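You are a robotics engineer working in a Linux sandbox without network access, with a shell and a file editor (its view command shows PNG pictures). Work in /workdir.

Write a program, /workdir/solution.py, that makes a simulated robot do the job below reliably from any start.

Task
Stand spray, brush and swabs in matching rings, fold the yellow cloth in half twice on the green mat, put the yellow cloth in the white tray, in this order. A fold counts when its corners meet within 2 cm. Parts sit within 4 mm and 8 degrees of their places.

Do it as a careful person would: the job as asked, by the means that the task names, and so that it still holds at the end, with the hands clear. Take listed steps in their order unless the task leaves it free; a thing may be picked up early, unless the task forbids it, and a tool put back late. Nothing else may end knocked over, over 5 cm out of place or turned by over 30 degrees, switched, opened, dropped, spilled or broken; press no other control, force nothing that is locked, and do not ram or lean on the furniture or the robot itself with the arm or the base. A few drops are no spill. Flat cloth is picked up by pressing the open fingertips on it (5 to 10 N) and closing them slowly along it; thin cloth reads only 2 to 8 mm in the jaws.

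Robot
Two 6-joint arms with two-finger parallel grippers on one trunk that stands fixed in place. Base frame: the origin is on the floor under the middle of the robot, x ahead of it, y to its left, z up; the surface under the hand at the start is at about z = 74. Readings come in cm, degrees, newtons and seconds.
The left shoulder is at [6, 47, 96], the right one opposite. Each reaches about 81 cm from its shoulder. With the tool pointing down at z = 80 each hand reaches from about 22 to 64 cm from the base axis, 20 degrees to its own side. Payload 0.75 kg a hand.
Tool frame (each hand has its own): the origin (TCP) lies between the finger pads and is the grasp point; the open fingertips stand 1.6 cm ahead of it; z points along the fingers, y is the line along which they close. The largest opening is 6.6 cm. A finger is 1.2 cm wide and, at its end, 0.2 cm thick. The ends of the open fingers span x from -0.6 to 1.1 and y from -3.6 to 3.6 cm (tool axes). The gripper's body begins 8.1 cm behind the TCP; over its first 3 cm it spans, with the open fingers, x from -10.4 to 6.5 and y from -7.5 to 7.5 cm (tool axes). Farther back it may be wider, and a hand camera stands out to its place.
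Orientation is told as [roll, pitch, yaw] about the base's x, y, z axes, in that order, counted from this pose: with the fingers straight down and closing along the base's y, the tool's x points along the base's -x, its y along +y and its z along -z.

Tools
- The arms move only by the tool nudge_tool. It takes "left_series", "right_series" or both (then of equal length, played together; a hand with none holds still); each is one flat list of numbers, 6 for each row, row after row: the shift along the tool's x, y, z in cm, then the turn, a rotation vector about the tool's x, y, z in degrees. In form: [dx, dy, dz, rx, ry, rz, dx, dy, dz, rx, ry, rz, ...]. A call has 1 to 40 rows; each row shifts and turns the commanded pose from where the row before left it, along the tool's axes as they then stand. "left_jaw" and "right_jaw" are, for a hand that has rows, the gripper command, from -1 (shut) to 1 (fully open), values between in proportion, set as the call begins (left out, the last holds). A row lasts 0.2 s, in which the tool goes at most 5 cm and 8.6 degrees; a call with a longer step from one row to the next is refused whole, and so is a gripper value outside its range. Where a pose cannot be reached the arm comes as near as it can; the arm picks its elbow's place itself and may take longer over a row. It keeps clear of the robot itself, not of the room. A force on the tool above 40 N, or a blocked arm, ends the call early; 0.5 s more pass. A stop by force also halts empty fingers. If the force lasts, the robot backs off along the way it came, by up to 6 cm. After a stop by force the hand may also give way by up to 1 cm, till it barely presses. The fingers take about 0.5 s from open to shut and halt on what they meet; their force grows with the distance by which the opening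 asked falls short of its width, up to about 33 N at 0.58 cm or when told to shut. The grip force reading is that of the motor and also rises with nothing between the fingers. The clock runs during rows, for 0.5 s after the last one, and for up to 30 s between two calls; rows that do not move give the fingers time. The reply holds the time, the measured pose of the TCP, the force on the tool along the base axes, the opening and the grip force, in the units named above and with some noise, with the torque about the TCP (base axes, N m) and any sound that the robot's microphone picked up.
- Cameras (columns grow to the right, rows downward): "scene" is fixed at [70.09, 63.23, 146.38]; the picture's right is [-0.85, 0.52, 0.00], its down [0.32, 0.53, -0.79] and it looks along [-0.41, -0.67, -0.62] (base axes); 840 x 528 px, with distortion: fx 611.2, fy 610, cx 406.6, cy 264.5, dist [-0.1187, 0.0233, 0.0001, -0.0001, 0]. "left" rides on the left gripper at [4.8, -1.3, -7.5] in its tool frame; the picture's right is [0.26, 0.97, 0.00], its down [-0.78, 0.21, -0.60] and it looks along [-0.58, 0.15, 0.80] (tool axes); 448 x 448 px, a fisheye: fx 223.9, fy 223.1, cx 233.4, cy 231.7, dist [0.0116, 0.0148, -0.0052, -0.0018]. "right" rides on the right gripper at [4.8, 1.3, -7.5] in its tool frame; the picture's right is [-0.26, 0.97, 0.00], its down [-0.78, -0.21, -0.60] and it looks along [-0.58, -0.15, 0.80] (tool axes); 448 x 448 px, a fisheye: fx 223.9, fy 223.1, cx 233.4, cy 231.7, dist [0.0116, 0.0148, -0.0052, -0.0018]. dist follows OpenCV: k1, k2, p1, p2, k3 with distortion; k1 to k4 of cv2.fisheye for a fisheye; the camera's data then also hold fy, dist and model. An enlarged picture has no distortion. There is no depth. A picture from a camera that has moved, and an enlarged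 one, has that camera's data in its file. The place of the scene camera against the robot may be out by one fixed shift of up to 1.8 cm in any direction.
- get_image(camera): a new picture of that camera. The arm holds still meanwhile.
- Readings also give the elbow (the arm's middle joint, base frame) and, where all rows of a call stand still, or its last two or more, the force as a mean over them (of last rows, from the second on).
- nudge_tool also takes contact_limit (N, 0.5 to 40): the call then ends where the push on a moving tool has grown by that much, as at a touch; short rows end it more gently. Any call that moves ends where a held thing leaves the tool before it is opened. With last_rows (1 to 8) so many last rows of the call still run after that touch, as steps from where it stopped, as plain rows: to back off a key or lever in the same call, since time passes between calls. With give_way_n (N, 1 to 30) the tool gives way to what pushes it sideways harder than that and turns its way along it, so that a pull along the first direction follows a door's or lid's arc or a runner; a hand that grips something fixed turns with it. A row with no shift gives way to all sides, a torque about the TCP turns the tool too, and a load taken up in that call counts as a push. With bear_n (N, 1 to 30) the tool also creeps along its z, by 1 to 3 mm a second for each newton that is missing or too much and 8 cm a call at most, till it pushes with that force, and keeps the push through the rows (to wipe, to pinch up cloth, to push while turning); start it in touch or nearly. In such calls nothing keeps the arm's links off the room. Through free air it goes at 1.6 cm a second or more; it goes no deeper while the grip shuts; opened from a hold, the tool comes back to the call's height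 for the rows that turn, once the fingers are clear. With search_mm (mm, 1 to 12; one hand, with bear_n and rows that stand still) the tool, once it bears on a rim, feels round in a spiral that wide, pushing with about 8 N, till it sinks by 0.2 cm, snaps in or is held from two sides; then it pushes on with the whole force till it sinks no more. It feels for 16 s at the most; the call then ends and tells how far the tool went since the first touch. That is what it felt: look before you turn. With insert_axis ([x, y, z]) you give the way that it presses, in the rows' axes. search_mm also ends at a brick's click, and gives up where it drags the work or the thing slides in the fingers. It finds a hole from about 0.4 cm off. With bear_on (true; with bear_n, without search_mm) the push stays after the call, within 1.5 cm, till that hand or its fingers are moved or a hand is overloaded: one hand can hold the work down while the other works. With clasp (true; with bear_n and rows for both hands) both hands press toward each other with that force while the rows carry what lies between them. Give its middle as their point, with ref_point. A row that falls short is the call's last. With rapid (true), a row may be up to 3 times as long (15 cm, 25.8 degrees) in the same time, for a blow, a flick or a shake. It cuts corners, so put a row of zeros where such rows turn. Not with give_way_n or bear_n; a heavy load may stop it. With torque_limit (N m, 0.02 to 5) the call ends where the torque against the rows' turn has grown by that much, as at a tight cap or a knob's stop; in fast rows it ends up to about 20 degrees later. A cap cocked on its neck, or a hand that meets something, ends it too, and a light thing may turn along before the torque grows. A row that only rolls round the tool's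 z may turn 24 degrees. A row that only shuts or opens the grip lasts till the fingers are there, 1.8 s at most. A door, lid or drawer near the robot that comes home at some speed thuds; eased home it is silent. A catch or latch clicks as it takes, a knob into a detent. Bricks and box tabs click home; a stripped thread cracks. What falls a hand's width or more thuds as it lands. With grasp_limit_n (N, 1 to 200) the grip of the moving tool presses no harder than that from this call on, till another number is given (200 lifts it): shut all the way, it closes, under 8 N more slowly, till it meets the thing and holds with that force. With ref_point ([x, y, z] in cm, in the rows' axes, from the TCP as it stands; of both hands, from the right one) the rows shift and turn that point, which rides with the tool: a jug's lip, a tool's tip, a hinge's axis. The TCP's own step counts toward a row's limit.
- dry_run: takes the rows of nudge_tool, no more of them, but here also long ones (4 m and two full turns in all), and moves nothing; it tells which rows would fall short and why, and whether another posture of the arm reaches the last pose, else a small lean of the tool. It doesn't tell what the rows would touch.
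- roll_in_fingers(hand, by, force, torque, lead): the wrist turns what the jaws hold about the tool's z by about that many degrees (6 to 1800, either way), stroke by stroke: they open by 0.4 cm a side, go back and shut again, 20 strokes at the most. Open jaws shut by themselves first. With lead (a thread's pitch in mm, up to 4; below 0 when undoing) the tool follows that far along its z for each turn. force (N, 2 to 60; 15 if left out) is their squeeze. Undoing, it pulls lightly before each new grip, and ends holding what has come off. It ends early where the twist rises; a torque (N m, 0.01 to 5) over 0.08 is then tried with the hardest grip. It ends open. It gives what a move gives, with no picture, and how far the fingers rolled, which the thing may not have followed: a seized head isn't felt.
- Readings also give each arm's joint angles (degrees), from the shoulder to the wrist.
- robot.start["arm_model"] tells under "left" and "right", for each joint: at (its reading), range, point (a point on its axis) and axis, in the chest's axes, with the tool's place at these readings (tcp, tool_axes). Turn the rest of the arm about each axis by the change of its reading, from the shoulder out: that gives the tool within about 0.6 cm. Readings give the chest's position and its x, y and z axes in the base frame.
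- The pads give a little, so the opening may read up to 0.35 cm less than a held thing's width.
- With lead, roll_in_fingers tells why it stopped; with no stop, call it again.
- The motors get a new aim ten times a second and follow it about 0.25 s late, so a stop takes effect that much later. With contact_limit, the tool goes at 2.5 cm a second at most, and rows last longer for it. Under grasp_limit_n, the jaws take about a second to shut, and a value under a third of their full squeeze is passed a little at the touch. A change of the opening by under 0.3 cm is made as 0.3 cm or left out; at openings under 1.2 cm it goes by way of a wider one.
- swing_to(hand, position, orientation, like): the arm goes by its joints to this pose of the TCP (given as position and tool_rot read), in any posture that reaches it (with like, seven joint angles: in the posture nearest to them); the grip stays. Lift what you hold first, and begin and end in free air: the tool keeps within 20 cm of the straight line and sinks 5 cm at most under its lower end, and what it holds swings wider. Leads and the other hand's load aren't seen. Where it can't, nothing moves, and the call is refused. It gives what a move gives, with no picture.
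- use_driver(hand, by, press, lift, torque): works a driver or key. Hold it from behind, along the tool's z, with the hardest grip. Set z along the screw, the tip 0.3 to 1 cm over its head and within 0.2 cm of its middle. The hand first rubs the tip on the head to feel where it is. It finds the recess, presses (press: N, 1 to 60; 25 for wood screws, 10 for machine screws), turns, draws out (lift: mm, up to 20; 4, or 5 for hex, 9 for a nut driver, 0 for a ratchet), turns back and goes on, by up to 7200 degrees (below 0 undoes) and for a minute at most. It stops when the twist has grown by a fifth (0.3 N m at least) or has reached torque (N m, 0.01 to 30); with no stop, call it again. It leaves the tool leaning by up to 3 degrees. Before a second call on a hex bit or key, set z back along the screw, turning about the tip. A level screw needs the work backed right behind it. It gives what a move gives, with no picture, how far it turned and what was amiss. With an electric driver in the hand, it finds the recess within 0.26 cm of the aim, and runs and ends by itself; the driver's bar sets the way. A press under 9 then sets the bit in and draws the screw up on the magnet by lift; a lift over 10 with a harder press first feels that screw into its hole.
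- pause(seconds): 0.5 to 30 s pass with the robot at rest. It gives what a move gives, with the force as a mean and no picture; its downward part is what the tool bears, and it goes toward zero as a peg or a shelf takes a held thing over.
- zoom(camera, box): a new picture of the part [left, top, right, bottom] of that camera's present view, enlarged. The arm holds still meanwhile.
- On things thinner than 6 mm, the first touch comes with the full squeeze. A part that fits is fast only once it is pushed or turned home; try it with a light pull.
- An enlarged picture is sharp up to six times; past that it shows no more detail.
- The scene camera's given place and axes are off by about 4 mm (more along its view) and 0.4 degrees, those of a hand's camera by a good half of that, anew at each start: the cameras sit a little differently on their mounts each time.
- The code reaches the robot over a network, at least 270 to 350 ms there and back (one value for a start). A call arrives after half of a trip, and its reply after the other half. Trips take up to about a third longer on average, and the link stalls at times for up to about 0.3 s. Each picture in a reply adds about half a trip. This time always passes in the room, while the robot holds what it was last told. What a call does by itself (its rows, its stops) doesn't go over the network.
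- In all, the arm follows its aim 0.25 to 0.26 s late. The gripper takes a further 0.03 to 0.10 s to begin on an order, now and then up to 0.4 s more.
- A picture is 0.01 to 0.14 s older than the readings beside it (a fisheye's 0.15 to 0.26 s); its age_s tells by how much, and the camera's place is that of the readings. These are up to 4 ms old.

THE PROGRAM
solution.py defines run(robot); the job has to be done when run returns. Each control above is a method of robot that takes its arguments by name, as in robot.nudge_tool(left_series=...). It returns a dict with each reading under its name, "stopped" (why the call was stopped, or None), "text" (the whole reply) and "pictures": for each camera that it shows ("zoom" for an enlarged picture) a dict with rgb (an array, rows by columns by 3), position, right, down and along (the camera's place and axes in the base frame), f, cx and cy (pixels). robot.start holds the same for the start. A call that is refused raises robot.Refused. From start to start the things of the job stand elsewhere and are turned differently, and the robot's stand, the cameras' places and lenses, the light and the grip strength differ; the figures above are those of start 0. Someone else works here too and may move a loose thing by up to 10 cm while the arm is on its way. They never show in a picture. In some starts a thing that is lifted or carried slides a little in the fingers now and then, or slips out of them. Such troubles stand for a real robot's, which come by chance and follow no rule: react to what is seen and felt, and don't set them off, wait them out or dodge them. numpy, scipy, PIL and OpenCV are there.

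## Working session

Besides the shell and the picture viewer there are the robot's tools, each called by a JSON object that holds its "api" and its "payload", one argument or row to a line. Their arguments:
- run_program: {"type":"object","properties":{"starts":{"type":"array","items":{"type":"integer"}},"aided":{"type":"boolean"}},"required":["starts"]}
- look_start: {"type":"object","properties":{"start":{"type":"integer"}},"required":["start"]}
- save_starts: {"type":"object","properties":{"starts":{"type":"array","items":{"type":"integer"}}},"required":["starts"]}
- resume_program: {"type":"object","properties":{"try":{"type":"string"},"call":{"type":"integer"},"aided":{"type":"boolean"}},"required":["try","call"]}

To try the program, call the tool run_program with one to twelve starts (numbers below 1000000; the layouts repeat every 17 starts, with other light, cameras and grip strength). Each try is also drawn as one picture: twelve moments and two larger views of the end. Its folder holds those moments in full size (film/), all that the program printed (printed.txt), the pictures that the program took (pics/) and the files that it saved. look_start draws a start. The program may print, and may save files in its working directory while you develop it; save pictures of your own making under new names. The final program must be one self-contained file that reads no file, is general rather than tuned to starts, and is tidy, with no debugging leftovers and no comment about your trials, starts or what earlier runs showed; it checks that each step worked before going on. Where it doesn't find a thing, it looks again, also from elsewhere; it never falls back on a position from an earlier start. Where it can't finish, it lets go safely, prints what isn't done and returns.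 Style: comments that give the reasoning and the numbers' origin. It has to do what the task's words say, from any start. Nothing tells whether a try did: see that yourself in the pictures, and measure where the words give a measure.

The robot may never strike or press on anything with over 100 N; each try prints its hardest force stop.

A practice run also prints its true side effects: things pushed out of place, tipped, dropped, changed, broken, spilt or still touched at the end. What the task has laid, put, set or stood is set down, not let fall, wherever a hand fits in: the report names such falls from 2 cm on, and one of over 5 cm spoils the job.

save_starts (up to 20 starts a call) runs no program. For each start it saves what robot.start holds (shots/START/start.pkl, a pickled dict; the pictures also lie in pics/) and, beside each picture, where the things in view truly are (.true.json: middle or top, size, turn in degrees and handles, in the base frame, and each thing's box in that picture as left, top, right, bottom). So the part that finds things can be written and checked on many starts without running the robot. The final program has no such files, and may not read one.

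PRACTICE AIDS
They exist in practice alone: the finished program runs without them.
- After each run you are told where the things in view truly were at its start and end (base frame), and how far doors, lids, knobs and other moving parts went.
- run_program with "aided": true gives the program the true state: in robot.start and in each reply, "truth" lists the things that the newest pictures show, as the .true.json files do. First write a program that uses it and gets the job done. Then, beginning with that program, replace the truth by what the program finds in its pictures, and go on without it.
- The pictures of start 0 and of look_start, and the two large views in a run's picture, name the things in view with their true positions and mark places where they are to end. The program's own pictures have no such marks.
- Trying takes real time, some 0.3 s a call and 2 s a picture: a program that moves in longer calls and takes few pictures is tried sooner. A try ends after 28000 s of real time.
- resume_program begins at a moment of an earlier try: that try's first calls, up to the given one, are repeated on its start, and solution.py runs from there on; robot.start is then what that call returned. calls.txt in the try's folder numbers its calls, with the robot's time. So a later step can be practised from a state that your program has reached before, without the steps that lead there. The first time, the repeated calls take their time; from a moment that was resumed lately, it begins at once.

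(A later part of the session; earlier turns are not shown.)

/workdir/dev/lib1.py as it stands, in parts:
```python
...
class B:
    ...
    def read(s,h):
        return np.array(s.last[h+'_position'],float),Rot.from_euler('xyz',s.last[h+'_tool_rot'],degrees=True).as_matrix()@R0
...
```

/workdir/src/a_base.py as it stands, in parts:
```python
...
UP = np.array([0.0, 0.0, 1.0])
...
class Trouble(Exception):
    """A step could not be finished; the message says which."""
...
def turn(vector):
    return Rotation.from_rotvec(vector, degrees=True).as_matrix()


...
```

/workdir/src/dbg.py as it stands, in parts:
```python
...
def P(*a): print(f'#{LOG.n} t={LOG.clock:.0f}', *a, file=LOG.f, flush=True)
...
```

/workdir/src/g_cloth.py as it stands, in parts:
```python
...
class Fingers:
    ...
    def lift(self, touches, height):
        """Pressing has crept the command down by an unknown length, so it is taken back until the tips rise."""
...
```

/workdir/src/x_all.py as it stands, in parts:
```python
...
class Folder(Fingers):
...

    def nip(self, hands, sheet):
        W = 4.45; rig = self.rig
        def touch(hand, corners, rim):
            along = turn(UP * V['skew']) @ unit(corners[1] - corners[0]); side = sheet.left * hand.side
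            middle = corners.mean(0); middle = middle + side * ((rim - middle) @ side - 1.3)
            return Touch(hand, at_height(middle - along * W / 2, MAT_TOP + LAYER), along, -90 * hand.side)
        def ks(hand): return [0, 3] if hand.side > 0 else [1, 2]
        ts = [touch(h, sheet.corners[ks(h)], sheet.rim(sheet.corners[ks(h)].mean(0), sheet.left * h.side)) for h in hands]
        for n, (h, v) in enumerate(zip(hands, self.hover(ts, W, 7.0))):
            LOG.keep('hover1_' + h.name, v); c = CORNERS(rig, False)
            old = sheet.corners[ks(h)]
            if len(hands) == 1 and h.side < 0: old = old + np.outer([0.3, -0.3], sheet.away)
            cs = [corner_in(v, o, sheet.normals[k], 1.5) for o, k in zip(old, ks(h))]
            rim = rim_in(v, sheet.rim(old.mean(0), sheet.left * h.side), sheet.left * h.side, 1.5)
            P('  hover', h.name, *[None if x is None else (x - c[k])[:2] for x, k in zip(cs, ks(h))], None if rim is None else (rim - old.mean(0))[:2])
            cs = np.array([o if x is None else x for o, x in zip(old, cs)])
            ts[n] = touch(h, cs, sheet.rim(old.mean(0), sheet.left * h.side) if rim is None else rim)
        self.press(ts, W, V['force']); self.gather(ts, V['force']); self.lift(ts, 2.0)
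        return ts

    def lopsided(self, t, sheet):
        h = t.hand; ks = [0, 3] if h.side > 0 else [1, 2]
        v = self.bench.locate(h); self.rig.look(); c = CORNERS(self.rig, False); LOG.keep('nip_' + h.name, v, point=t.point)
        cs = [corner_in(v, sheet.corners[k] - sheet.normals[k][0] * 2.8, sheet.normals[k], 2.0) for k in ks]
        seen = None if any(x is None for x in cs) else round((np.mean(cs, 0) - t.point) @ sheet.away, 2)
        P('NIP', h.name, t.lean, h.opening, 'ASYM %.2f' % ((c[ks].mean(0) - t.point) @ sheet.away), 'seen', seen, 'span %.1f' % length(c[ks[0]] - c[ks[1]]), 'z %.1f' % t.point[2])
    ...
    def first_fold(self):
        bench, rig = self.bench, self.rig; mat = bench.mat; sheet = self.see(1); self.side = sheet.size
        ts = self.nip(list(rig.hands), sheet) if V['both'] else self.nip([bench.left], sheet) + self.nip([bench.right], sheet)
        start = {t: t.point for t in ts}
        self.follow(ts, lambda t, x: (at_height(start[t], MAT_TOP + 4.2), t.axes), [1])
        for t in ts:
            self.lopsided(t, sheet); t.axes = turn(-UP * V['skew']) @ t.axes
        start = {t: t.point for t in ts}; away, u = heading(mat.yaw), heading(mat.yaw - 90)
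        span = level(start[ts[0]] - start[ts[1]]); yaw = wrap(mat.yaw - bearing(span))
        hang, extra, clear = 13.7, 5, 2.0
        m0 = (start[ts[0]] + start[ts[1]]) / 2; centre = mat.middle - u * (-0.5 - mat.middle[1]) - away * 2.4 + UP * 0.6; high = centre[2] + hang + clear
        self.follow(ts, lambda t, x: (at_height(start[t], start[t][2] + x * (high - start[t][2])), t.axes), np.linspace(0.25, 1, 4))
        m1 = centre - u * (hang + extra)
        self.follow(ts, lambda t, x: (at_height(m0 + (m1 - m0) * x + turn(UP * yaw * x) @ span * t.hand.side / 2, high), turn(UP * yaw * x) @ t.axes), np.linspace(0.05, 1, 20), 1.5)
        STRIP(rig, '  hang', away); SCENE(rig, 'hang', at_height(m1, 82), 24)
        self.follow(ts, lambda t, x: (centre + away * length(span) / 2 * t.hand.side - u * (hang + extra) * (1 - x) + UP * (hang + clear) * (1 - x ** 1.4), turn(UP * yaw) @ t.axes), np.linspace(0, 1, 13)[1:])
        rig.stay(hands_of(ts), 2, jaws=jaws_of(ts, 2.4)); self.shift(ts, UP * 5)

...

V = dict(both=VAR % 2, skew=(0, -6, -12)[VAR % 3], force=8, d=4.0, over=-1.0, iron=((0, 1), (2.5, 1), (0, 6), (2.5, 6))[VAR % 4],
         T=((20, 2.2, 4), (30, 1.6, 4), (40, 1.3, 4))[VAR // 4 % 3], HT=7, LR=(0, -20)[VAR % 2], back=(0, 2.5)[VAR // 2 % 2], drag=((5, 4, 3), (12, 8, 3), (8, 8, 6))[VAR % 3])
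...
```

View /tmp/m.png

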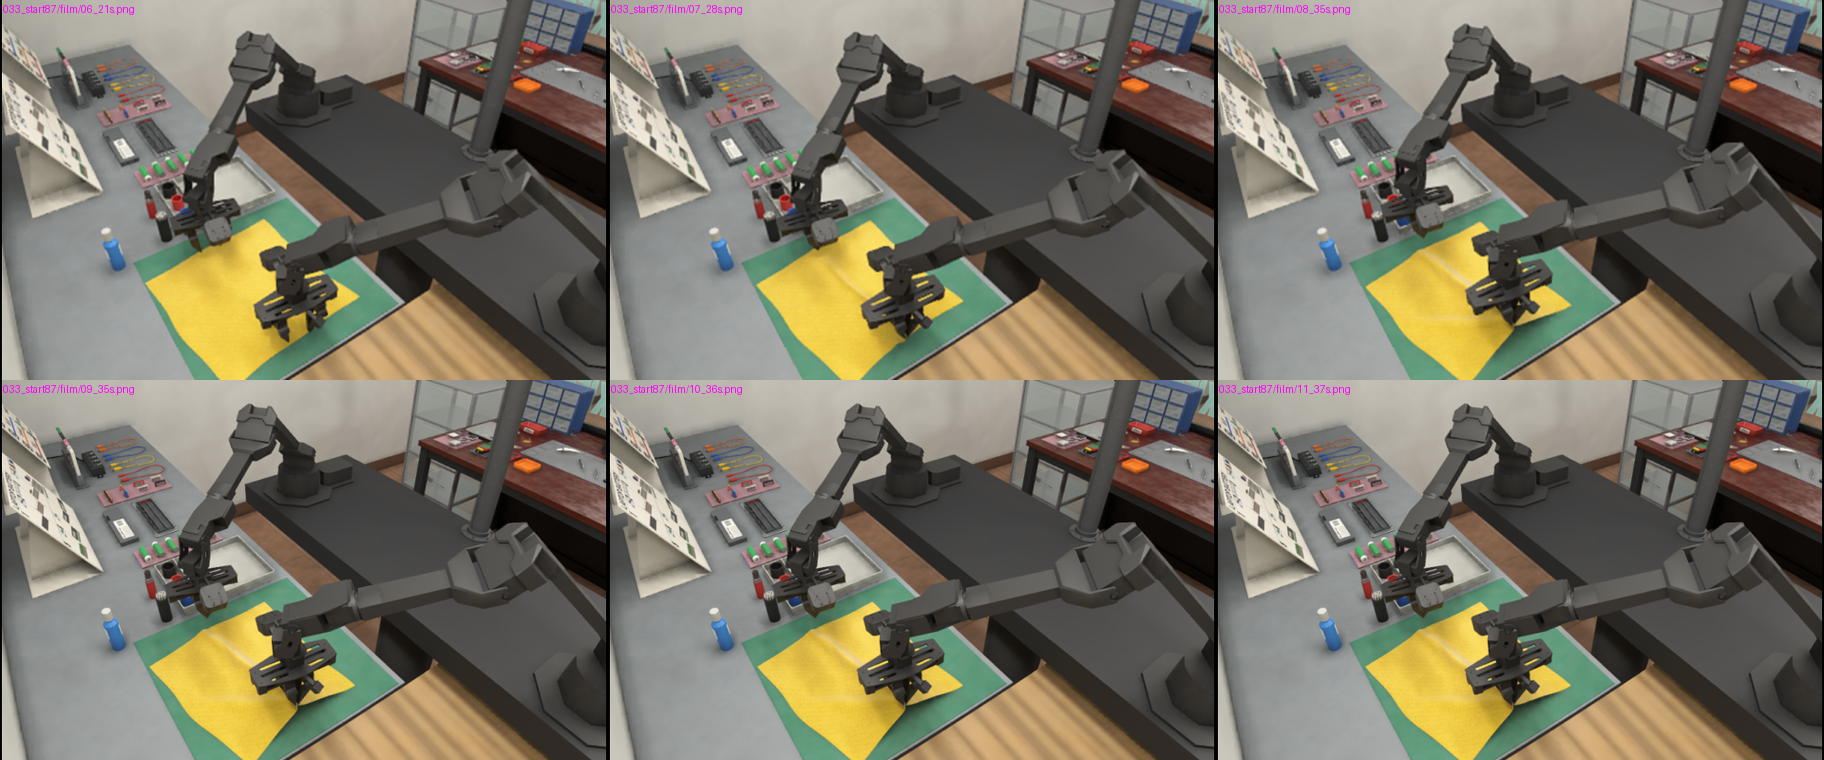

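```bash
cd /workdir/src; python3 - <<'E'
s = open('x_all.py').read()
s = s.replace("def nip(self, hands, sheet):", "def nip(self, hands, sheet, skew):").replace("turn(UP * V['skew']) @ unit", "turn(UP * skew) @ unit")
s = s.replace("""self.lift(ts, 2.0)
        return ts""", """self.lift(ts, 2.0)
        for n, t in enumerate(ts):
            t.skew = skew
            if not t.holds:
                P('EMPTYNIP', t.hand.name); self.fails = getattr(self, 'fails', 0) + 1
                if self.fails > 3: raise Trouble('no nip')
                ts[n], = self.nip([t.hand], sheet, 0)
        return ts""")
s = s.replace("self.nip(list(rig.hands), sheet) if V['both'] else self.nip([bench.left], sheet) + self.nip([bench.right], sheet)", "self.nip(list(rig.hands), sheet, V['skew']) if V['both'] else self.nip([bench.left], sheet, V['skew']) + self.nip([bench.right], sheet, V['skew'])")
s = s.replace("turn(-UP * V['skew']) @ t.axes", "turn(-UP * t.skew) @ t.axes").replace("(0, -6, -12)", "(0, -5, -9)")
open('x_all.py','w').write(s)
E
./mk.sh b_rig.py c_mat.py d_solids.py e_bench.py f_items.py g_cloth.py x_all.py
```

```text
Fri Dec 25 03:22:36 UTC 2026
```

{"api": "run_program", "payload": {
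  "starts": [1,21,39,57,75,93,111,129,147,165,185,203],
  "aided": true
}}

```text
start 1: the program ran to its end; ended at 265 s after 134 calls; force stops 0; side effects: none; picture: runs/034_start1/film.png
truly, at the start (base frame, cm): screen spray middle [67.2, -24.4, 79.6], turned -13.0 degrees; dust brush middle [61.3, -25.4, 78.2], turned -84.0 degrees; swab tube middle [62.6, -31.8, 78.0], turned 173.0 degrees; yellow cloth middle [46.0, 10.0, 74.3], its own corners [[29.6, 26.9, 74.3], [29.3, -5.4, 74.3], [61.6, -6.2, 74.3], [61.8, 26.1, 74.3]], 100% lying open; green mat top [47.3, 8.0, 74.2], turned 90.0 degrees; white tray top [39.1, -25.0, 74.4], turned 90.0 degrees; white tray middle [41.8, -25.0, 75.7], turned -90.0 degrees; battery cell middle [38.8, -43.0, 75.5], turned 90.0 degrees; battery cell middle [34.8, -43.0, 75.5], turned -90.0 degrees; battery cell middle [42.8, -43.0, 75.5], turned 90.0 degrees; battery cell middle [46.8, -43.0, 75.5], turned -90.0 degrees; cell rest middle [44.8, -43.0, 74.5], turned -90.0 degrees; battery cell middle [50.8, -43.0, 75.5], turned -90.0 degrees; battery cell middle [54.8, -43.0, 75.5], turned 90.0 degrees
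truly, at the end (base frame, cm): screen spray middle [67.2, -24.4, 79.6], turned -13.0 degrees; dust brush middle [61.3, -25.4, 78.2], turned -84.0 degrees; swab tube middle [62.6, -31.8, 78.0], turned 173.0 degrees; yellow cloth middle [41.2, -23.5, 75.0], its own corners [[34.3, -16.2, 74.9], [34.6, -15.1, 74.6], [34.6, -15.0, 76.8], [35.0, -17.2, 74.5]], 27% lying open; green mat top [47.3, 8.0, 74.2], turned 90.0 degrees; white tray top [39.1, -25.0, 74.4], turned 90.0 degrees; white tray middle [41.8, -25.0, 75.7], turned -90.0 degrees; battery cell middle [38.8, -43.0, 75.5], turned 90.0 degrees; battery cell middle [42.8, -43.0, 75.5], turned 90.0 degrees; battery cell middle [34.8, -43.0, 75.5], turned -90.0 degrees; cell rest middle [44.8, -43.0, 74.5], turned -90.0 degrees; battery cell middle [46.8, -43.0, 75.5], turned -90.0 degrees; battery cell middle [50.8, -43.0, 75.5], turned -90.0 degrees; battery cell middle [54.8, -43.0, 75.5], turned 90.0 degrees; port board middle [48.8, 58.8, 75.6], turned -90.0 degrees; loudspeaker middle [54.7, 58.8, 75.7], turned -90.0 degrees

start 21: the program ran to its end; ended at 256 s after 129 calls; force stops 0; side effects: none; picture: runs/034_start21/film.png
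truly, at the start (base frame, cm): screen spray middle [63.7, -40.5, 79.6], turned -136.0 degrees; dust brush middle [59.7, -25.6, 78.2], turned -145.0 degrees; swab tube middle [68.8, -22.5, 78.0], turned -136.0 degrees; yellow cloth middle [47.5, 6.2, 74.3], its own corners [[29.7, 21.9, 74.3], [32.0, -10.4, 74.3], [64.2, -8.8, 74.3], [62.0, 23.4, 74.3]], 100% lying open; green mat top [47.3, 3.0, 74.2], turned 90.0 degrees; white tray top [39.1, -30.0, 74.4], turned 90.0 degrees; white tray middle [41.8, -30.0, 75.7], turned -90.0 degrees; battery cell middle [38.8, -48.0, 75.5], turned 90.0 degrees; battery cell middle [42.8, -48.0, 75.5], turned 90.0 degrees; battery cell middle [34.8, -48.0, 75.5], turned -90.0 degrees; battery cell middle [46.8, -48.0, 75.5], turned -90.0 degrees; cell rest middle [44.8, -48.0, 74.5], turned -90.0 degrees; battery cell middle [50.8, -48.0, 75.5], turned -90.0 degrees; battery cell middle [54.8, -48.0, 75.5], turned 90.0 degrees; lower battery shell middle [44.8, -69.0, 74.6], turned -90.0 degrees
truly, at the end (base frame, cm): screen spray middle [63.7, -40.5, 79.6], turned -136.0 degrees; dust brush middle [59.7, -25.6, 78.2], turned -145.0 degrees; swab tube middle [68.8, -22.5, 78.0], turned -136.0 degrees; yellow cloth middle [40.3, -30.2, 74.9], its own corners [[33.3, -21.2, 74.8], [32.1, -22.2, 74.8], [33.8, -22.0, 74.9], [33.7, -22.5, 74.5]], 26% lying open; green mat top [47.3, 3.0, 74.2], turned 90.0 degrees; white tray top [39.1, -30.0, 74.4], turned 90.0 degrees; white tray middle [41.8, -30.0, 75.7], turned -90.0 degrees; battery cell middle [42.8, -48.0, 75.5], turned 90.0 degrees; battery cell middle [38.8, -48.0, 75.5], turned 90.0 degrees; cell rest middle [44.8, -48.0, 74.5], turned -90.0 degrees; battery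 cell middle [46.8, -48.0, 75.5], turned -90.0 degrees; battery cell middle [34.8, -48.0, 75.5], turned -90.0 degrees; battery cell middle [50.8, -48.0, 75.5], turned -90.0 degrees; battery cell middle [54.8, -48.0, 75.5], turned 90.0 degrees; port board middle [48.8, 53.8, 75.6], turned -90.0 degrees; lower battery shell middle [44.8, -69.0, 74.6], turned -90.0 degrees

start 39: the program ran to its end; ended at 298 s after 141 calls; force stops 0; side effects: none; picture: runs/034_start39/film.png
truly, at the start (base frame, cm): screen spray middle [72.9, -24.1, 79.6], turned 88.0 degrees; dust brush middle [60.4, -28.3, 78.2], turned -36.0 degrees; swab tube middle [61.7, -41.7, 78.0], turned 133.0 degrees; yellow cloth middle [48.7, -3.0, 74.3], its own corners [[29.2, 10.5, 74.3], [35.2, -21.3, 74.3], [67.0, -16.0, 74.3], [61.1, 15.8, 74.3]], 100% lying open; green mat top [47.3, -2.0, 74.2], turned 90.0 degrees; white tray top [39.1, -35.0, 74.4], turned 90.0 degrees; white tray middle [41.8, -35.0, 75.7], turned -90.0 degrees; battery cell middle [34.8, -53.0, 75.5], turned -90.0 degrees; battery cell middle [38.8, -53.0, 75.5], turned 90.0 degrees; battery cell middle [42.8, -53.0, 75.5], turned 90.0 degrees; cell rest middle [44.8, -53.0, 74.5], turned -90.0 degrees; battery cell middle [46.8, -53.0, 75.5], turned -90.0 degrees; battery cell middle [50.8, -53.0, 75.5], turned -90.0 degrees; battery cell middle [54.8, -53.0, 75.5], turned 90.0 degrees
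truly, at the end (base frame, cm): screen spray middle [72.9, -24.1, 79.6], turned 88.0 degrees; dust brush middle [60.4, -28.3, 78.2], turned -36.0 degrees; swab tube middle [61.7, -41.7, 78.0], turned 133.0 degrees; yellow cloth middle [40.4, -34.0, 74.9], its own corners [[33.4, -25.1, 75.0], [35.1, -26.8, 75.9], [32.4, -26.9, 75.9], [33.4, -25.1, 74.8]], 28% lying open; green mat top [47.3, -2.0, 74.2], turned 90.0 degrees; white tray top [39.1, -35.0, 74.4], turned 90.0 degrees; white tray middle [41.8, -35.0, 75.7], turned -90.0 degrees; battery cell middle [38.8, -53.0, 75.5], turned 90.0 degrees; battery cell middle [42.8, -53.0, 75.5], turned 90.0 degrees; cell rest middle [44.8, -53.0, 74.5], turned -90.0 degrees; battery cell middle [34.8, -53.0, 75.5], turned -90.0 degrees; battery cell middle [46.8, -53.0, 75.5], turned -90.0 degrees; battery cell middle [50.8, -53.0, 75.5], turned -90.0 degrees; battery cell middle [54.8, -53.0, 75.5], turned 90.0 degrees; port board middle [48.8, 48.8, 75.6], turned -90.0 degrees; loudspeaker middle [54.7, 48.8, 75.7], turned -90.0 degrees

start 57: the program ran to its end; ended at 295 s after 142 calls; force stops 0; side effects: polish cloth is still touched; picture: runs/034_start57/film.png
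truly, at the start (base frame, cm): screen spray middle [61.7, -24.2, 79.6], turned 8.0 degrees; dust brush middle [62.6, -29.8, 78.2], turned 40.0 degrees; swab tube middle [70.8, -25.1, 78.0], turned -26.0 degrees; yellow cloth middle [49.1, 4.6, 74.3], its own corners [[30.7, 19.5, 74.3], [34.2, -12.6, 74.3], [66.4, -9.7, 74.3], [62.9, 22.4, 74.3]], 100% lying open; green mat top [47.3, 8.0, 74.2], turned 90.0 degrees; white tray top [39.1, -25.0, 74.4], turned 90.0 degrees; white tray middle [41.8, -25.0, 75.7], turned -90.0 degrees; battery cell middle [38.8, -43.0, 75.5], turned 90.0 degrees; battery cell middle [34.8, -43.0, 75.5], turned -90.0 degrees; battery cell middle [42.8, -43.0, 75.5], turned 90.0 degrees; battery cell middle [46.8, -43.0, 75.5], turned -90.0 degrees; cell rest middle [44.8, -43.0, 74.5], turned -90.0 degrees; battery cell middle [50.8, -43.0, 75.5], turned -90.0 degrees; battery cell middle [54.8, -43.0, 75.5], turned 90.0 degrees
truly, at the end (base frame, cm): screen spray middle [61.7, -24.2, 79.6], turned 8.0 degrees; dust brush middle [62.6, -29.8, 78.2], turned 40.0 degrees; swab tube middle [70.8, -25.1, 78.0], turned -26.0 degrees; yellow cloth middle [38.8, -23.3, 75.2], its own corners [[32.2, -15.1, 74.6], [31.0, -15.2, 74.6], [30.1, -15.6, 75.2], [32.4, -17.3, 74.5]], 27% lying open; green mat top [47.3, 8.0, 74.2], turned 90.0 degrees; white tray top [39.1, -25.0, 74.4], turned 90.0 degrees; white tray middle [41.8, -25.0, 75.7], turned -90.0 degrees; battery cell middle [34.8, -43.0, 75.5], turned -90.0 degrees; battery cell middle [38.8, -43.0, 75.5], turned 90.0 degrees; battery cell middle [42.8, -43.0, 75.5], turned 90.0 degrees; cell rest middle [44.8, -43.0, 74.5], turned -90.0 degrees; battery cell middle [46.8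, -43.0, 75.5], turned -90.0 degrees; battery cell middle [50.8, -43.0, 75.5], turned -90.0 degrees; battery cell middle [54.8, -43.0, 75.5], turned 90.0 degrees; port board middle [48.8, 58.8, 75.6], turned -90.0 degrees; phone battery middle [48.7, 65.4, 75.7], turned -90.0 degrees

start 75: the program ran to its end; ended at 279 s after 136 calls; force stops 0; side effects: none; picture: runs/034_start75/film.png
truly, at the start (base frame, cm): screen spray middle [67.1, -28.9, 79.6], turned -89.0 degrees; dust brush middle [61.1, -39.8, 78.2], turned 88.0 degrees; swab tube middle [60.5, -25.8, 78.0], turned -92.0 degrees; yellow cloth middle [49.2, 7.8, 74.3], its own corners [[32.6, 24.6, 74.3], [32.7, -7.7, 74.3], [65.0, -8.3, 74.3], [64.9, 24.0, 74.3]], 100% lying open; green mat top [47.3, 8.0, 74.2], turned 90.0 degrees; white tray top [39.1, -25.0, 74.4], turned 90.0 degrees; battery cell middle [46.8, -43.0, 75.5], turned -90.0 degrees; battery cell middle [42.8, -43.0, 75.5], turned 90.0 degrees; battery cell middle [50.8, -43.0, 75.5], turned -90.0 degrees; battery cell middle [38.8, -43.0, 75.5], turned 90.0 degrees; cell rest middle [44.8, -43.0, 74.5], turned -90.0 degrees; battery cell middle [54.8, -43.0, 75.5], turned 90.0 degrees; battery cell middle [34.8, -43.0, 75.5], turned -90.0 degrees; white tray middle [41.8, -25.0, 75.7], turned -90.0 degrees; lower battery shell middle [44.8, -64.0, 74.6], turned -90.0 degrees; upper battery shell middle [56.3, -64.0, 74.7], turned -90.0 degrees
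truly, at the end (base frame, cm): screen spray middle [67.1, -28.9, 79.6], turned -89.0 degrees; dust brush middle [61.1, -39.8, 78.2], turned 88.0 degrees; swab tube middle [60.5, -25.8, 78.0], turned -92.0 degrees; yellow cloth middle [39.6, -24.4, 74.9], its own corners [[31.1, -16.9, 74.8], [34.5, -16.6, 76.5], [31.4, -17.4, 76.0], [31.5, -16.7, 74.5]], 27% lying open; green mat top [47.3, 8.0, 74.2], turned 90.0 degrees; white tray top [39.1, -25.0, 74.4], turned 90.0 degrees; white tray middle [41.8, -25.0, 75.7], turned -90.0 degrees; battery cell middle [38.8, -43.0, 75.5], turned 90.0 degrees; battery cell middle [42.8, -43.0, 75.5], turned 90.0 degrees; battery cell middle [34.8, -43.0, 75.5], turned -90.0 degrees; cell rest middle [44.8, -43.0, 74.5], turned -90.0 degrees; battery cell middle [46.8, -43.0, 75.5], turned -90.0 degrees; battery cell middle [50.8, -43.0, 75.5], turned -90.0 degrees; battery cell middle [54.8, -43.0, 75.5], turned 90.0 degrees; port board middle [48.8, 58.8, 75.6], turned -90.0 degrees; lower battery shell middle [44.8, -64.0, 74.6], turned -90.0 degrees

start 93: the program ran to its end; ended at 254 s after 129 calls; force stops 0; side effects: none; picture: runs/034_start93/film.png
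truly, at the start (base frame, cm): screen spray middle [59.1, -27.2, 79.6], turned 175.0 degrees; dust brush middle [71.4, -20.6, 78.2], turned 16.0 degrees; swab tube middle [63.7, -17.4, 78.0], turned 33.0 degrees; yellow cloth middle [46.0, 5.9, 74.3], its own corners [[28.0, 21.3, 74.3], [30.7, -10.9, 74.3], [62.9, -8.9, 74.3], [60.3, 23.3, 74.3]], 100% lying open; green mat top [47.3, 8.0, 74.2], turned 90.0 degrees; white tray top [39.1, -25.0, 74.4], turned 90.0 degrees; white tray middle [41.8, -25.0, 75.7], turned -90.0 degrees; battery cell middle [34.8, -43.0, 75.5], turned -90.0 degrees; battery cell middle [38.8, -43.0, 75.5], turned 90.0 degrees; battery cell middle [42.8, -43.0, 75.5], turned 90.0 degrees; battery cell middle [46.8, -43.0, 75.5], turned -90.0 degrees; cell rest middle [44.8, -43.0, 74.5], turned -90.0 degrees; battery cell middle [50.8, -43.0, 75.5], turned -90.0 degrees; battery cell middle [54.8, -43.0, 75.5], turned 90.0 degrees; lower battery shell middle [44.8, -64.0, 74.6], turned -90.0 degrees
truly, at the end (base frame, cm): screen spray middle [59.1, -27.2, 79.6], turned 175.0 degrees; dust brush middle [71.4, -20.6, 78.2], turned 16.0 degrees; swab tube middle [63.7, -17.4, 78.0], turned 33.0 degrees; yellow cloth middle [39.2, -25.0, 74.9], its own corners [[31.8, -16.4, 74.7], [32.1, -16.6, 75.8], [32.1, -17.3, 76.2], [32.6, -18.0, 74.5]], 26% lying open; green mat top [47.3, 8.0, 74.2], turned 90.0 degrees; white tray top [39.1, -25.0, 74.4], turned 90.0 degrees; white tray middle [41.8, -25.0, 75.7], turned -90.0 degrees; battery cell middle [38.8, -43.0, 75.5], turned 90.0 degrees; battery cell middle [42.8, -43.0, 75.5], turned 90.0 degrees; battery cell middle [34.8, -43.0, 75.5], turned -90.0 degrees; cell rest middle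 [44.8, -43.0, 74.5], turned -90.0 degrees; battery cell middle [46.8, -43.0, 75.5], turned -90.0 degrees; battery cell middle [50.8, -43.0, 75.5], turned -90.0 degrees; battery cell middle [54.8, -43.0, 75.5], turned 90.0 degrees; port board middle [48.8, 58.8, 75.6], turned -90.0 degrees; phone battery middle [48.7, 65.4, 75.7], turned -90.0 degrees

start 111: the program ran to its end; ended at 276 s after 138 calls; force stops 0; side effects: none; picture: runs/034_start111/film.png
truly, at the start (base frame, cm): screen spray middle [60.0, -22.8, 79.6], turned 149.0 degrees; dust brush middle [60.8, -35.2, 78.2], turned -93.0 degrees; swab tube middle [68.4, -33.7, 78.0], turned -13.0 degrees; yellow cloth middle [45.0, 10.9, 74.3], its own corners [[26.7, 25.9, 74.3], [30.1, -6.2, 74.3], [62.2, -3.5, 74.3], [58.8, 28.7, 74.3]], 100% lying open; green mat top [47.3, 8.0, 74.2], turned 90.0 degrees; white tray top [39.1, -25.0, 74.4], turned 90.0 degrees; battery cell middle [34.8, -43.0, 75.5], turned -90.0 degrees; battery cell middle [38.8, -43.0, 75.5], turned 90.0 degrees; white tray middle [41.8, -25.0, 75.7], turned -90.0 degrees; battery cell middle [42.8, -43.0, 75.5], turned 90.0 degrees; battery cell middle [46.8, -43.0, 75.5], turned -90.0 degrees; cell rest middle [44.8, -43.0, 74.5], turned -90.0 degrees; battery cell middle [50.8, -43.0, 75.5], turned -90.0 degrees; battery cell middle [54.8, -43.0, 75.5], turned 90.0 degrees; lower battery shell middle [44.8, -64.0, 74.6], turned -90.0 degrees
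truly, at the end (base frame, cm): screen spray middle [60.0, -22.8, 79.6], turned 149.0 degrees; dust brush middle [60.8, -35.2, 78.2], turned -93.0 degrees; swab tube middle [68.4, -33.7, 78.0], turned -13.0 degrees; yellow cloth middle [39.2, -23.3, 75.0], its own corners [[32.2, -16.2, 74.6], [31.8, -15.1, 74.5], [31.9, -14.5, 77.4], [32.7, -17.8, 74.5]], 28% lying open; green mat top [47.3, 8.0, 74.2], turned 90.0 degrees; white tray top [39.1, -25.0, 74.4], turned 90.0 degrees; white tray middle [41.8, -25.0, 75.7], turned -90.0 degrees; battery cell middle [34.8, -43.0, 75.5], turned -90.0 degrees; battery cell middle [38.8, -43.0, 75.5], turned 90.0 degrees; battery cell middle [42.8, -43.0, 75.5], turned 90.0 degrees; cell rest middle [44.8, -43.0, 74.5], turned -90.0 degrees; battery cell middle [46.8, -43.0, 75.5], turned -90.0 degrees; battery cell middle [50.8, -43.0, 75.5], turned -90.0 degrees; battery cell middle [54.8, -43.0, 75.5], turned 90.0 degrees; port board middle [48.8, 58.8, 75.6], turned -90.0 degrees; phone battery middle [48.7, 65.4, 75.7], turned -90.0 degrees

start 129: the program ran to its end; ended at 265 s after 133 calls; force stops 0; side effects: none; picture: runs/034_start129/film.png
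truly, at the start (base frame, cm): screen spray middle [68.1, -14.7, 79.6], turned 152.0 degrees; dust brush middle [72.3, -28.3, 78.2], turned -13.0 degrees; swab tube middle [62.2, -30.9, 78.0], turned -96.0 degrees; yellow cloth middle [45.4, 7.4, 74.3], its own corners [[27.6, 23.0, 74.3], [29.9, -9.2, 74.3], [62.2, -7.6, 74.3], [59.8, 24.7, 74.3]], 100% lying open; green mat top [47.3, 8.0, 74.2], turned 90.0 degrees; white tray top [39.1, -25.0, 74.4], turned 90.0 degrees; battery cell middle [46.8, -43.0, 75.5], turned -90.0 degrees; battery cell middle [42.8, -43.0, 75.5], turned 90.0 degrees; battery cell middle [50.8, -43.0, 75.5], turned -90.0 degrees; battery cell middle [38.8, -43.0, 75.5], turned 90.0 degrees; cell rest middle [44.8, -43.0, 74.5], turned -90.0 degrees; battery cell middle [54.8, -43.0, 75.5], turned 90.0 degrees; battery cell middle [34.8, -43.0, 75.5], turned -90.0 degrees; white tray middle [41.8, -25.0, 75.7], turned -90.0 degrees; lower battery shell middle [44.8, -64.0, 74.6], turned -90.0 degrees; upper battery shell middle [56.3, -64.0, 74.7], turned -90.0 degrees
truly, at the end (base frame, cm): screen spray middle [68.1, -14.7, 79.6], turned 152.0 degrees; dust brush middle [72.3, -28.3, 78.2], turned -13.0 degrees; swab tube middle [62.2, -30.9, 78.0], turned -96.0 degrees; yellow cloth middle [39.8, -23.7, 75.0], its own corners [[32.3, -16.9, 74.5], [32.1, -15.3, 74.5], [32.4, -15.1, 75.3], [32.3, -18.5, 74.5]], 27% lying open; green mat top [47.3, 8.0, 74.2], turned 90.0 degrees; white tray top [39.1, -25.0, 74.4], turned 90.0 degrees; white tray middle [41.8, -25.0, 75.7], turned -90.0 degrees; battery cell middle [38.8, -43.0, 75.5], turned 90.0 degrees; battery cell middle [42.8, -43.0, 75.5], turned 90.0 degrees; battery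 cell middle [34.8, -43.0, 75.5], turned -90.0 degrees; cell rest middle [44.8, -43.0, 74.5], turned -90.0 degrees; battery cell middle [50.8, -43.0, 75.5], turned -90.0 degrees; battery cell middle [54.8, -43.0, 75.5], turned 90.0 degrees; port board middle [48.8, 58.8, 75.6], turned -90.0 degrees; lower battery shell middle [44.8, -64.0, 74.6], turned -90.0 degrees; phone battery middle [48.7, 65.4, 75.7], turned -90.0 degrees

start 147: the program ran to its end; ended at 290 s after 143 calls; force stops 0; side effects: none; picture: runs/034_start147/film.png
truly, at the start (base frame, cm): screen spray middle [59.4, -21.9, 79.6], turned -11.0 degrees; dust brush middle [61.1, -36.8, 78.2], turned 155.0 degrees; swab tube middle [58.9, -27.8, 78.0], turned -26.0 degrees; yellow cloth middle [45.3, 7.2, 74.3], its own corners [[26.5, 21.6, 74.3], [31.0, -10.4, 74.3], [63.0, -6.6, 74.3], [58.5, 25.4, 74.3]], 100% lying open; green mat top [47.3, 8.0, 74.2], turned 90.0 degrees; white tray top [39.1, -25.0, 74.4], turned 90.0 degrees; battery cell middle [38.8, -43.0, 75.5], turned 90.0 degrees; battery cell middle [42.8, -43.0, 75.5], turned 90.0 degrees; battery cell middle [34.8, -43.0, 75.5], turned -90.0 degrees; battery cell middle [46.8, -43.0, 75.5], turned -90.0 degrees; white tray middle [41.8, -25.0, 75.7], turned -90.0 degrees; cell rest middle [44.8, -43.0, 74.5], turned -90.0 degrees; battery cell middle [50.8, -43.0, 75.5], turned -90.0 degrees; battery cell middle [54.8, -43.0, 75.5], turned 90.0 degrees; lower battery shell middle [44.8, -64.0, 74.6], turned -90.0 degrees; upper battery shell middle [56.3, -64.0, 74.7], turned -90.0 degrees
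truly, at the end (base frame, cm): screen spray middle [59.4, -21.9, 79.6], turned -11.0 degrees; dust brush middle [61.1, -36.8, 78.2], turned 155.0 degrees; swab tube middle [58.9, -27.8, 78.0], turned -26.0 degrees; yellow cloth middle [40.5, -23.7, 74.9], its own corners [[32.3, -17.2, 74.6], [32.9, -15.1, 75.6], [33.1, -15.1, 75.8], [34.0, -17.7, 74.5]], 28% lying open; green mat top [47.3, 8.0, 74.2], turned 90.0 degrees; white tray top [39.1, -25.0, 74.4], turned 90.0 degrees; white tray middle [41.8, -25.0, 75.7], turned -90.0 degrees; battery cell middle [42.8, -43.0, 75.5], turned 90.0 degrees; battery cell middle [38.8, -43.0, 75.5], turned 90.0 degrees; cell rest middle [44.8, -43.0, 74.5], turned -90.0 degrees; battery cell middle [46.8, -43.0, 75.5], turned -90.0 degrees; battery cell middle [34.8, -43.0, 75.5], turned -90.0 degrees; battery cell middle [50.8, -43.0, 75.5], turned -90.0 degrees; battery cell middle [54.8, -43.0, 75.5], turned 90.0 degrees; port board middle [48.8, 58.8, 75.6], turned -90.0 degrees; loudspeaker middle [54.7, 58.8, 75.7], turned -90.0 degrees

start 165: the program ran to its end; ended at 255 s after 128 calls; force stops 0; side effects: none; picture: runs/034_start165/film.png
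truly, at the start (base frame, cm): screen spray middle [67.5, -30.7, 79.6], turned 66.0 degrees; dust brush middle [62.2, -31.6, 78.2], turned 88.0 degrees; swab tube middle [62.9, -17.7, 78.0], turned 175.0 degrees; yellow cloth middle [49.0, 7.6, 74.3], its own corners [[30.0, 21.7, 74.3], [34.9, -10.2, 74.3], [66.9, -6.0, 74.3], [62.0, 26.0, 74.3]], 100% lying open; green mat top [47.3, 8.0, 74.2], turned 90.0 degrees; white tray top [39.1, -25.0, 74.4], turned 90.0 degrees; white tray middle [41.8, -25.0, 75.7], turned -90.0 degrees; battery cell middle [34.8, -43.0, 75.5], turned -90.0 degrees; battery cell middle [38.8, -43.0, 75.5], turned 90.0 degrees; battery cell middle [42.8, -43.0, 75.5], turned 90.0 degrees; battery cell middle [46.8, -43.0, 75.5], turned -90.0 degrees; cell rest middle [44.8, -43.0, 74.5], turned -90.0 degrees; battery cell middle [50.8, -43.0, 75.5], turned -90.0 degrees; battery cell middle [54.8, -43.0, 75.5], turned 90.0 degrees; lower battery shell middle [44.8, -64.0, 74.6], turned -90.0 degrees
truly, at the end (base frame, cm): screen spray middle [67.5, -30.7, 79.6], turned 66.0 degrees; dust brush middle [62.2, -31.6, 78.2], turned 88.0 degrees; swab tube middle [62.9, -17.7, 78.0], turned 175.0 degrees; yellow cloth middle [39.6, -25.2, 75.0], its own corners [[31.1, -17.5, 74.7], [33.9, -17.2, 76.0], [34.0, -26.8, 75.1], [31.8, -17.5, 74.5]], 25% lying open; green mat top [47.3, 8.0, 74.2], turned 90.0 degrees; white tray top [39.1, -25.0, 74.4], turned 90.0 degrees; white tray middle [41.8, -25.0, 75.7], turned -90.0 degrees; battery cell middle [38.8, -43.0, 75.5], turned 90.0 degrees; battery cell middle [34.8, -43.0, 75.5], turned -90.0 degrees; battery cell middle [42.8, -43.0, 75.5], turned 90.0 degrees; cell rest middle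 [44.8, -43.0, 74.5], turned -90.0 degrees; battery cell middle [46.8, -43.0, 75.5], turned -90.0 degrees; battery cell middle [50.8, -43.0, 75.5], turned -90.0 degrees; battery cell middle [54.8, -43.0, 75.5], turned 90.0 degrees; port board middle [48.8, 58.8, 75.6], turned -90.0 degrees; lower battery shell middle [44.8, -64.0, 74.6], turned -90.0 degrees

start 185: the program ran to its end; ended at 289 s after 137 calls; force stops 0; side effects: none; picture: runs/034_start185/film.png
truly, at the start (base frame, cm): screen spray middle [65.6, -42.1, 79.6], turned 99.0 degrees; dust brush middle [62.4, -29.7, 78.2], turned -149.0 degrees; swab tube middle [59.4, -42.3, 78.0], turned 51.0 degrees; yellow cloth middle [46.4, 0.3, 74.3], its own corners [[29.2, 16.6, 74.3], [30.3, -15.7, 74.3], [62.6, -15.3, 74.3], [61.5, 17.0, 74.3]], 100% lying open; green mat top [47.3, -2.0, 74.2], turned 90.0 degrees; white tray top [39.1, -35.0, 74.4], turned 90.0 degrees; white tray middle [41.8, -35.0, 75.7], turned -90.0 degrees; battery cell middle [34.8, -53.0, 75.5], turned -90.0 degrees; battery cell middle [38.8, -53.0, 75.5], turned 90.0 degrees; battery cell middle [42.8, -53.0, 75.5], turned 90.0 degrees; battery cell middle [46.8, -53.0, 75.5], turned -90.0 degrees; cell rest middle [44.8, -53.0, 74.5], turned -90.0 degrees; battery cell middle [50.8, -53.0, 75.5], turned -90.0 degrees; battery cell middle [54.8, -53.0, 75.5], turned 90.0 degrees
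truly, at the end (base frame, cm): screen spray middle [65.6, -42.1, 79.6], turned 99.0 degrees; dust brush middle [62.4, -29.7, 78.2], turned -149.0 degrees; swab tube middle [59.4, -42.3, 78.0], turned 51.0 degrees; yellow cloth middle [39.7, -34.6, 75.0], its own corners [[32.3, -26.2, 74.7], [34.3, -26.5, 75.9], [32.4, -33.0, 74.8], [32.6, -26.4, 74.5]], 26% lying open; green mat top [47.3, -2.0, 74.2], turned 90.0 degrees; white tray top [39.1, -35.0, 74.4], turned 90.0 degrees; white tray middle [41.8, -35.0, 75.7], turned -90.0 degrees; battery cell middle [38.8, -53.0, 75.5], turned 90.0 degrees; battery cell middle [42.8, -53.0, 75.5], turned 90.0 degrees; cell rest middle [44.8, -53.0, 74.5], turned -90.0 degrees; battery cell middle [34.8, -53.0, 75.5], turned -90.0 degrees; battery cell middle [46.8, -53.0, 75.5], turned -90.0 degrees; battery cell middle [50.8, -53.0, 75.5], turned -90.0 degrees; battery cell middle [54.8, -53.0, 75.5], turned 90.0 degrees; lower battery shell middle [44.8, -74.0, 74.6], turned -90.0 degrees; port board middle [48.8, 48.8, 75.6], turned -90.0 degrees

start 203: the program ran to its end; ended at 271 s after 131 calls; force stops 0; side effects: none; picture: runs/034_start203/film.png
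truly, at the start (base frame, cm): screen spray middle [60.2, -24.7, 79.6], turned 162.0 degrees; dust brush middle [66.1, -20.2, 78.2], turned 82.0 degrees; swab tube middle [71.7, -24.4, 78.0], turned -24.0 degrees; yellow cloth middle [45.5, 6.0, 74.3], its own corners [[27.3, 21.2, 74.3], [30.4, -11.0, 74.3], [62.6, -8.6, 74.3], [59.5, 23.6, 74.3]], 100% lying open; green mat top [47.3, 8.0, 74.2], turned 90.0 degrees; white tray top [39.1, -25.0, 74.4], turned 90.0 degrees; white tray middle [41.8, -25.0, 75.7], turned -90.0 degrees; battery cell middle [42.8, -43.0, 75.5], turned 90.0 degrees; battery cell middle [38.8, -43.0, 75.5], turned 90.0 degrees; battery cell middle [46.8, -43.0, 75.5], turned -90.0 degrees; battery cell middle [34.8, -43.0, 75.5], turned -90.0 degrees; cell rest middle [44.8, -43.0, 74.5], turned -90.0 degrees; battery cell middle [50.8, -43.0, 75.5], turned -90.0 degrees; battery cell middle [54.8, -43.0, 75.5], turned 90.0 degrees; lower battery shell middle [44.8, -64.0, 74.6], turned -90.0 degrees; upper battery shell middle [56.3, -64.0, 74.7], turned -90.0 degrees
truly, at the end (base frame, cm): screen spray middle [60.2, -24.7, 79.6], turned 162.0 degrees; dust brush middle [66.1, -20.2, 78.2], turned 82.0 degrees; swab tube middle [71.7, -24.4, 78.0], turned -24.0 degrees; yellow cloth middle [39.8, -23.9, 74.9], its own corners [[31.8, -17.6, 74.6], [31.7, -15.4, 74.5], [31.9, -15.3, 74.9], [33.4, -18.2, 74.5]], 28% lying open; green mat top [47.3, 8.0, 74.2], turned 90.0 degrees; white tray top [39.1, -25.0, 74.4], turned 90.0 degrees; white tray middle [41.8, -25.0, 75.7], turned -90.0 degrees; battery cell middle [38.8, -43.0, 75.5], turned 90.0 degrees; battery cell middle [42.8, -43.0, 75.5], turned 90.0 degrees; battery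 cell middle [34.8, -43.0, 75.5], turned -90.0 degrees; cell rest middle [44.8, -43.0, 74.5], turned -90.0 degrees; battery cell middle [46.8, -43.0, 75.5], turned -90.0 degrees; battery cell middle [50.8, -43.0, 75.5], turned -90.0 degrees; battery cell middle [54.8, -43.0, 75.5], turned 90.0 degrees; port board middle [48.8, 58.8, 75.6], turned -90.0 degrees; loudspeaker middle [54.7, 58.8, 75.7], turned -90.0 degrees
```

```bash
cd /workdir; cat > dev/c.sh <<'E'
#!/bin/bash
# usage: c.sh RUN regex [width] -- one line per start
for d in $(ls -d /workdir/runs/$1_start* | sort -t t -k3 -n); do echo "$(basename $d | sed 's/.*start//'): $(grep -E "$2" $d/out.txt | sed -E "s/^#[0-9]+ t=[0-9]+ +//; s/'//g; s/  +/ /g; s/\[ /[/g; s/ \]/]/g; s/np.float64//g; s/left/L/g; s/right/R/g; s/([0-9])\. /\1 /g; s/([0-9])\.\]/\1]/g; s/(^|[ [-])0\./\1./g; ${4:-}" | cut -c1-${3:-170} | tr '\n' '|')"; done
E
chmod +x dev/c.sh; dev/c.sh 034 'NIP|FOLD1' 70 's/ASYM/A/; s/span/s/; s/ z .*//; s/FOLD1 c0 \[[^]]*\]//; s/^NIP //'
```

```text
1: L 0 .24 A -.87 seen -.7 s 27.0|R 0 .24 A .06 seen .17 s 27.4| 0-3 [.9 .8 .2] 1-2 [.8 .3 .1] top 75.9|
21: L 0 .27 A .18 seen .03 s 26.7|R 0 .24 A .02 seen .24 s 24.7| 0-3 [1.3 .3 .2] 1-2 [1.1 1 .1] top 76.1|
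39: L 0 .23 A .16 seen -.22 s 26.7|R 0 .27 A 1.36 seen 1.18 s 26.9| 0-3 [-.5 .2 .2] 1-2 [-.4 -2.5 .1] top 76.0|
57: EMPTYNIP R|L 0 .22 A -.04 seen -.26 s 27.2|R 0 .24 A -.25 seen -.09 s 27.6| 0-3 [1.2 .2 .2] 1-2 [1.2 .3 .2] top 76.0|
75: L 0 .21 A .09 seen .03 s 26.8|R 0 .26 A 1.16 seen 1.31 s 27.4| 0-3 [-.5 .6 .2] 1-2 [-.6 -2.6 .1] top 76.0|
93: L 0 .22 A -.10 seen -.14 s 26.8|R 0 .25 A .02 seen None s 27.2| 0-3 [.7 .2 .2] 1-2 [.5 .1 .1] top 75.7|
111: L 0 .22 A .41 seen -.12 s 27.3|R 0 .21 A -.05 seen -.49 s 27.8| 0-3 [1.1 .6 .2] 1-2 [1 .3 .1] top 76.6|
129: L 0 .25 A .03 seen .13 s 27.3|R 0 .22 A -.15 seen -.07 s 27.1| 0-3 [.8 0 .3] 1-2 [.9 .3 .1] top 75.6|
147: EMPTYNIP R|L 0 .21 A -.20 seen -.21 s 27.2|R 0 .21 A .06 seen -.13 s 27.8| 0-3 [.7 1 .2] 1-2 [.6 .3 .1] top 76.3|
165: L 0 .23 A -.03 seen -.41 s 26.9|R 0 .23 A 1.00 seen .96 s 27.7| 0-3 [-.4 .9 .2] 1-2 [-.3 -2.3 .1] top 75.6|
185: L 0 .28 A .01 seen -.46 s 26.9|R 0 .24 A 1.83 seen 1.34 s 27.0| 0-3 [-.5 .3 .3] 1-2 [-.5 -2.5 .1] top 76.0|
203: L 0 .25 A -.36 seen -.4 s 26.7|R 0 .25 A .11 seen None s 27.0| 0-3 [.7 .5 .2] 1-2 [.7 .3 .1] top 75.7|
```

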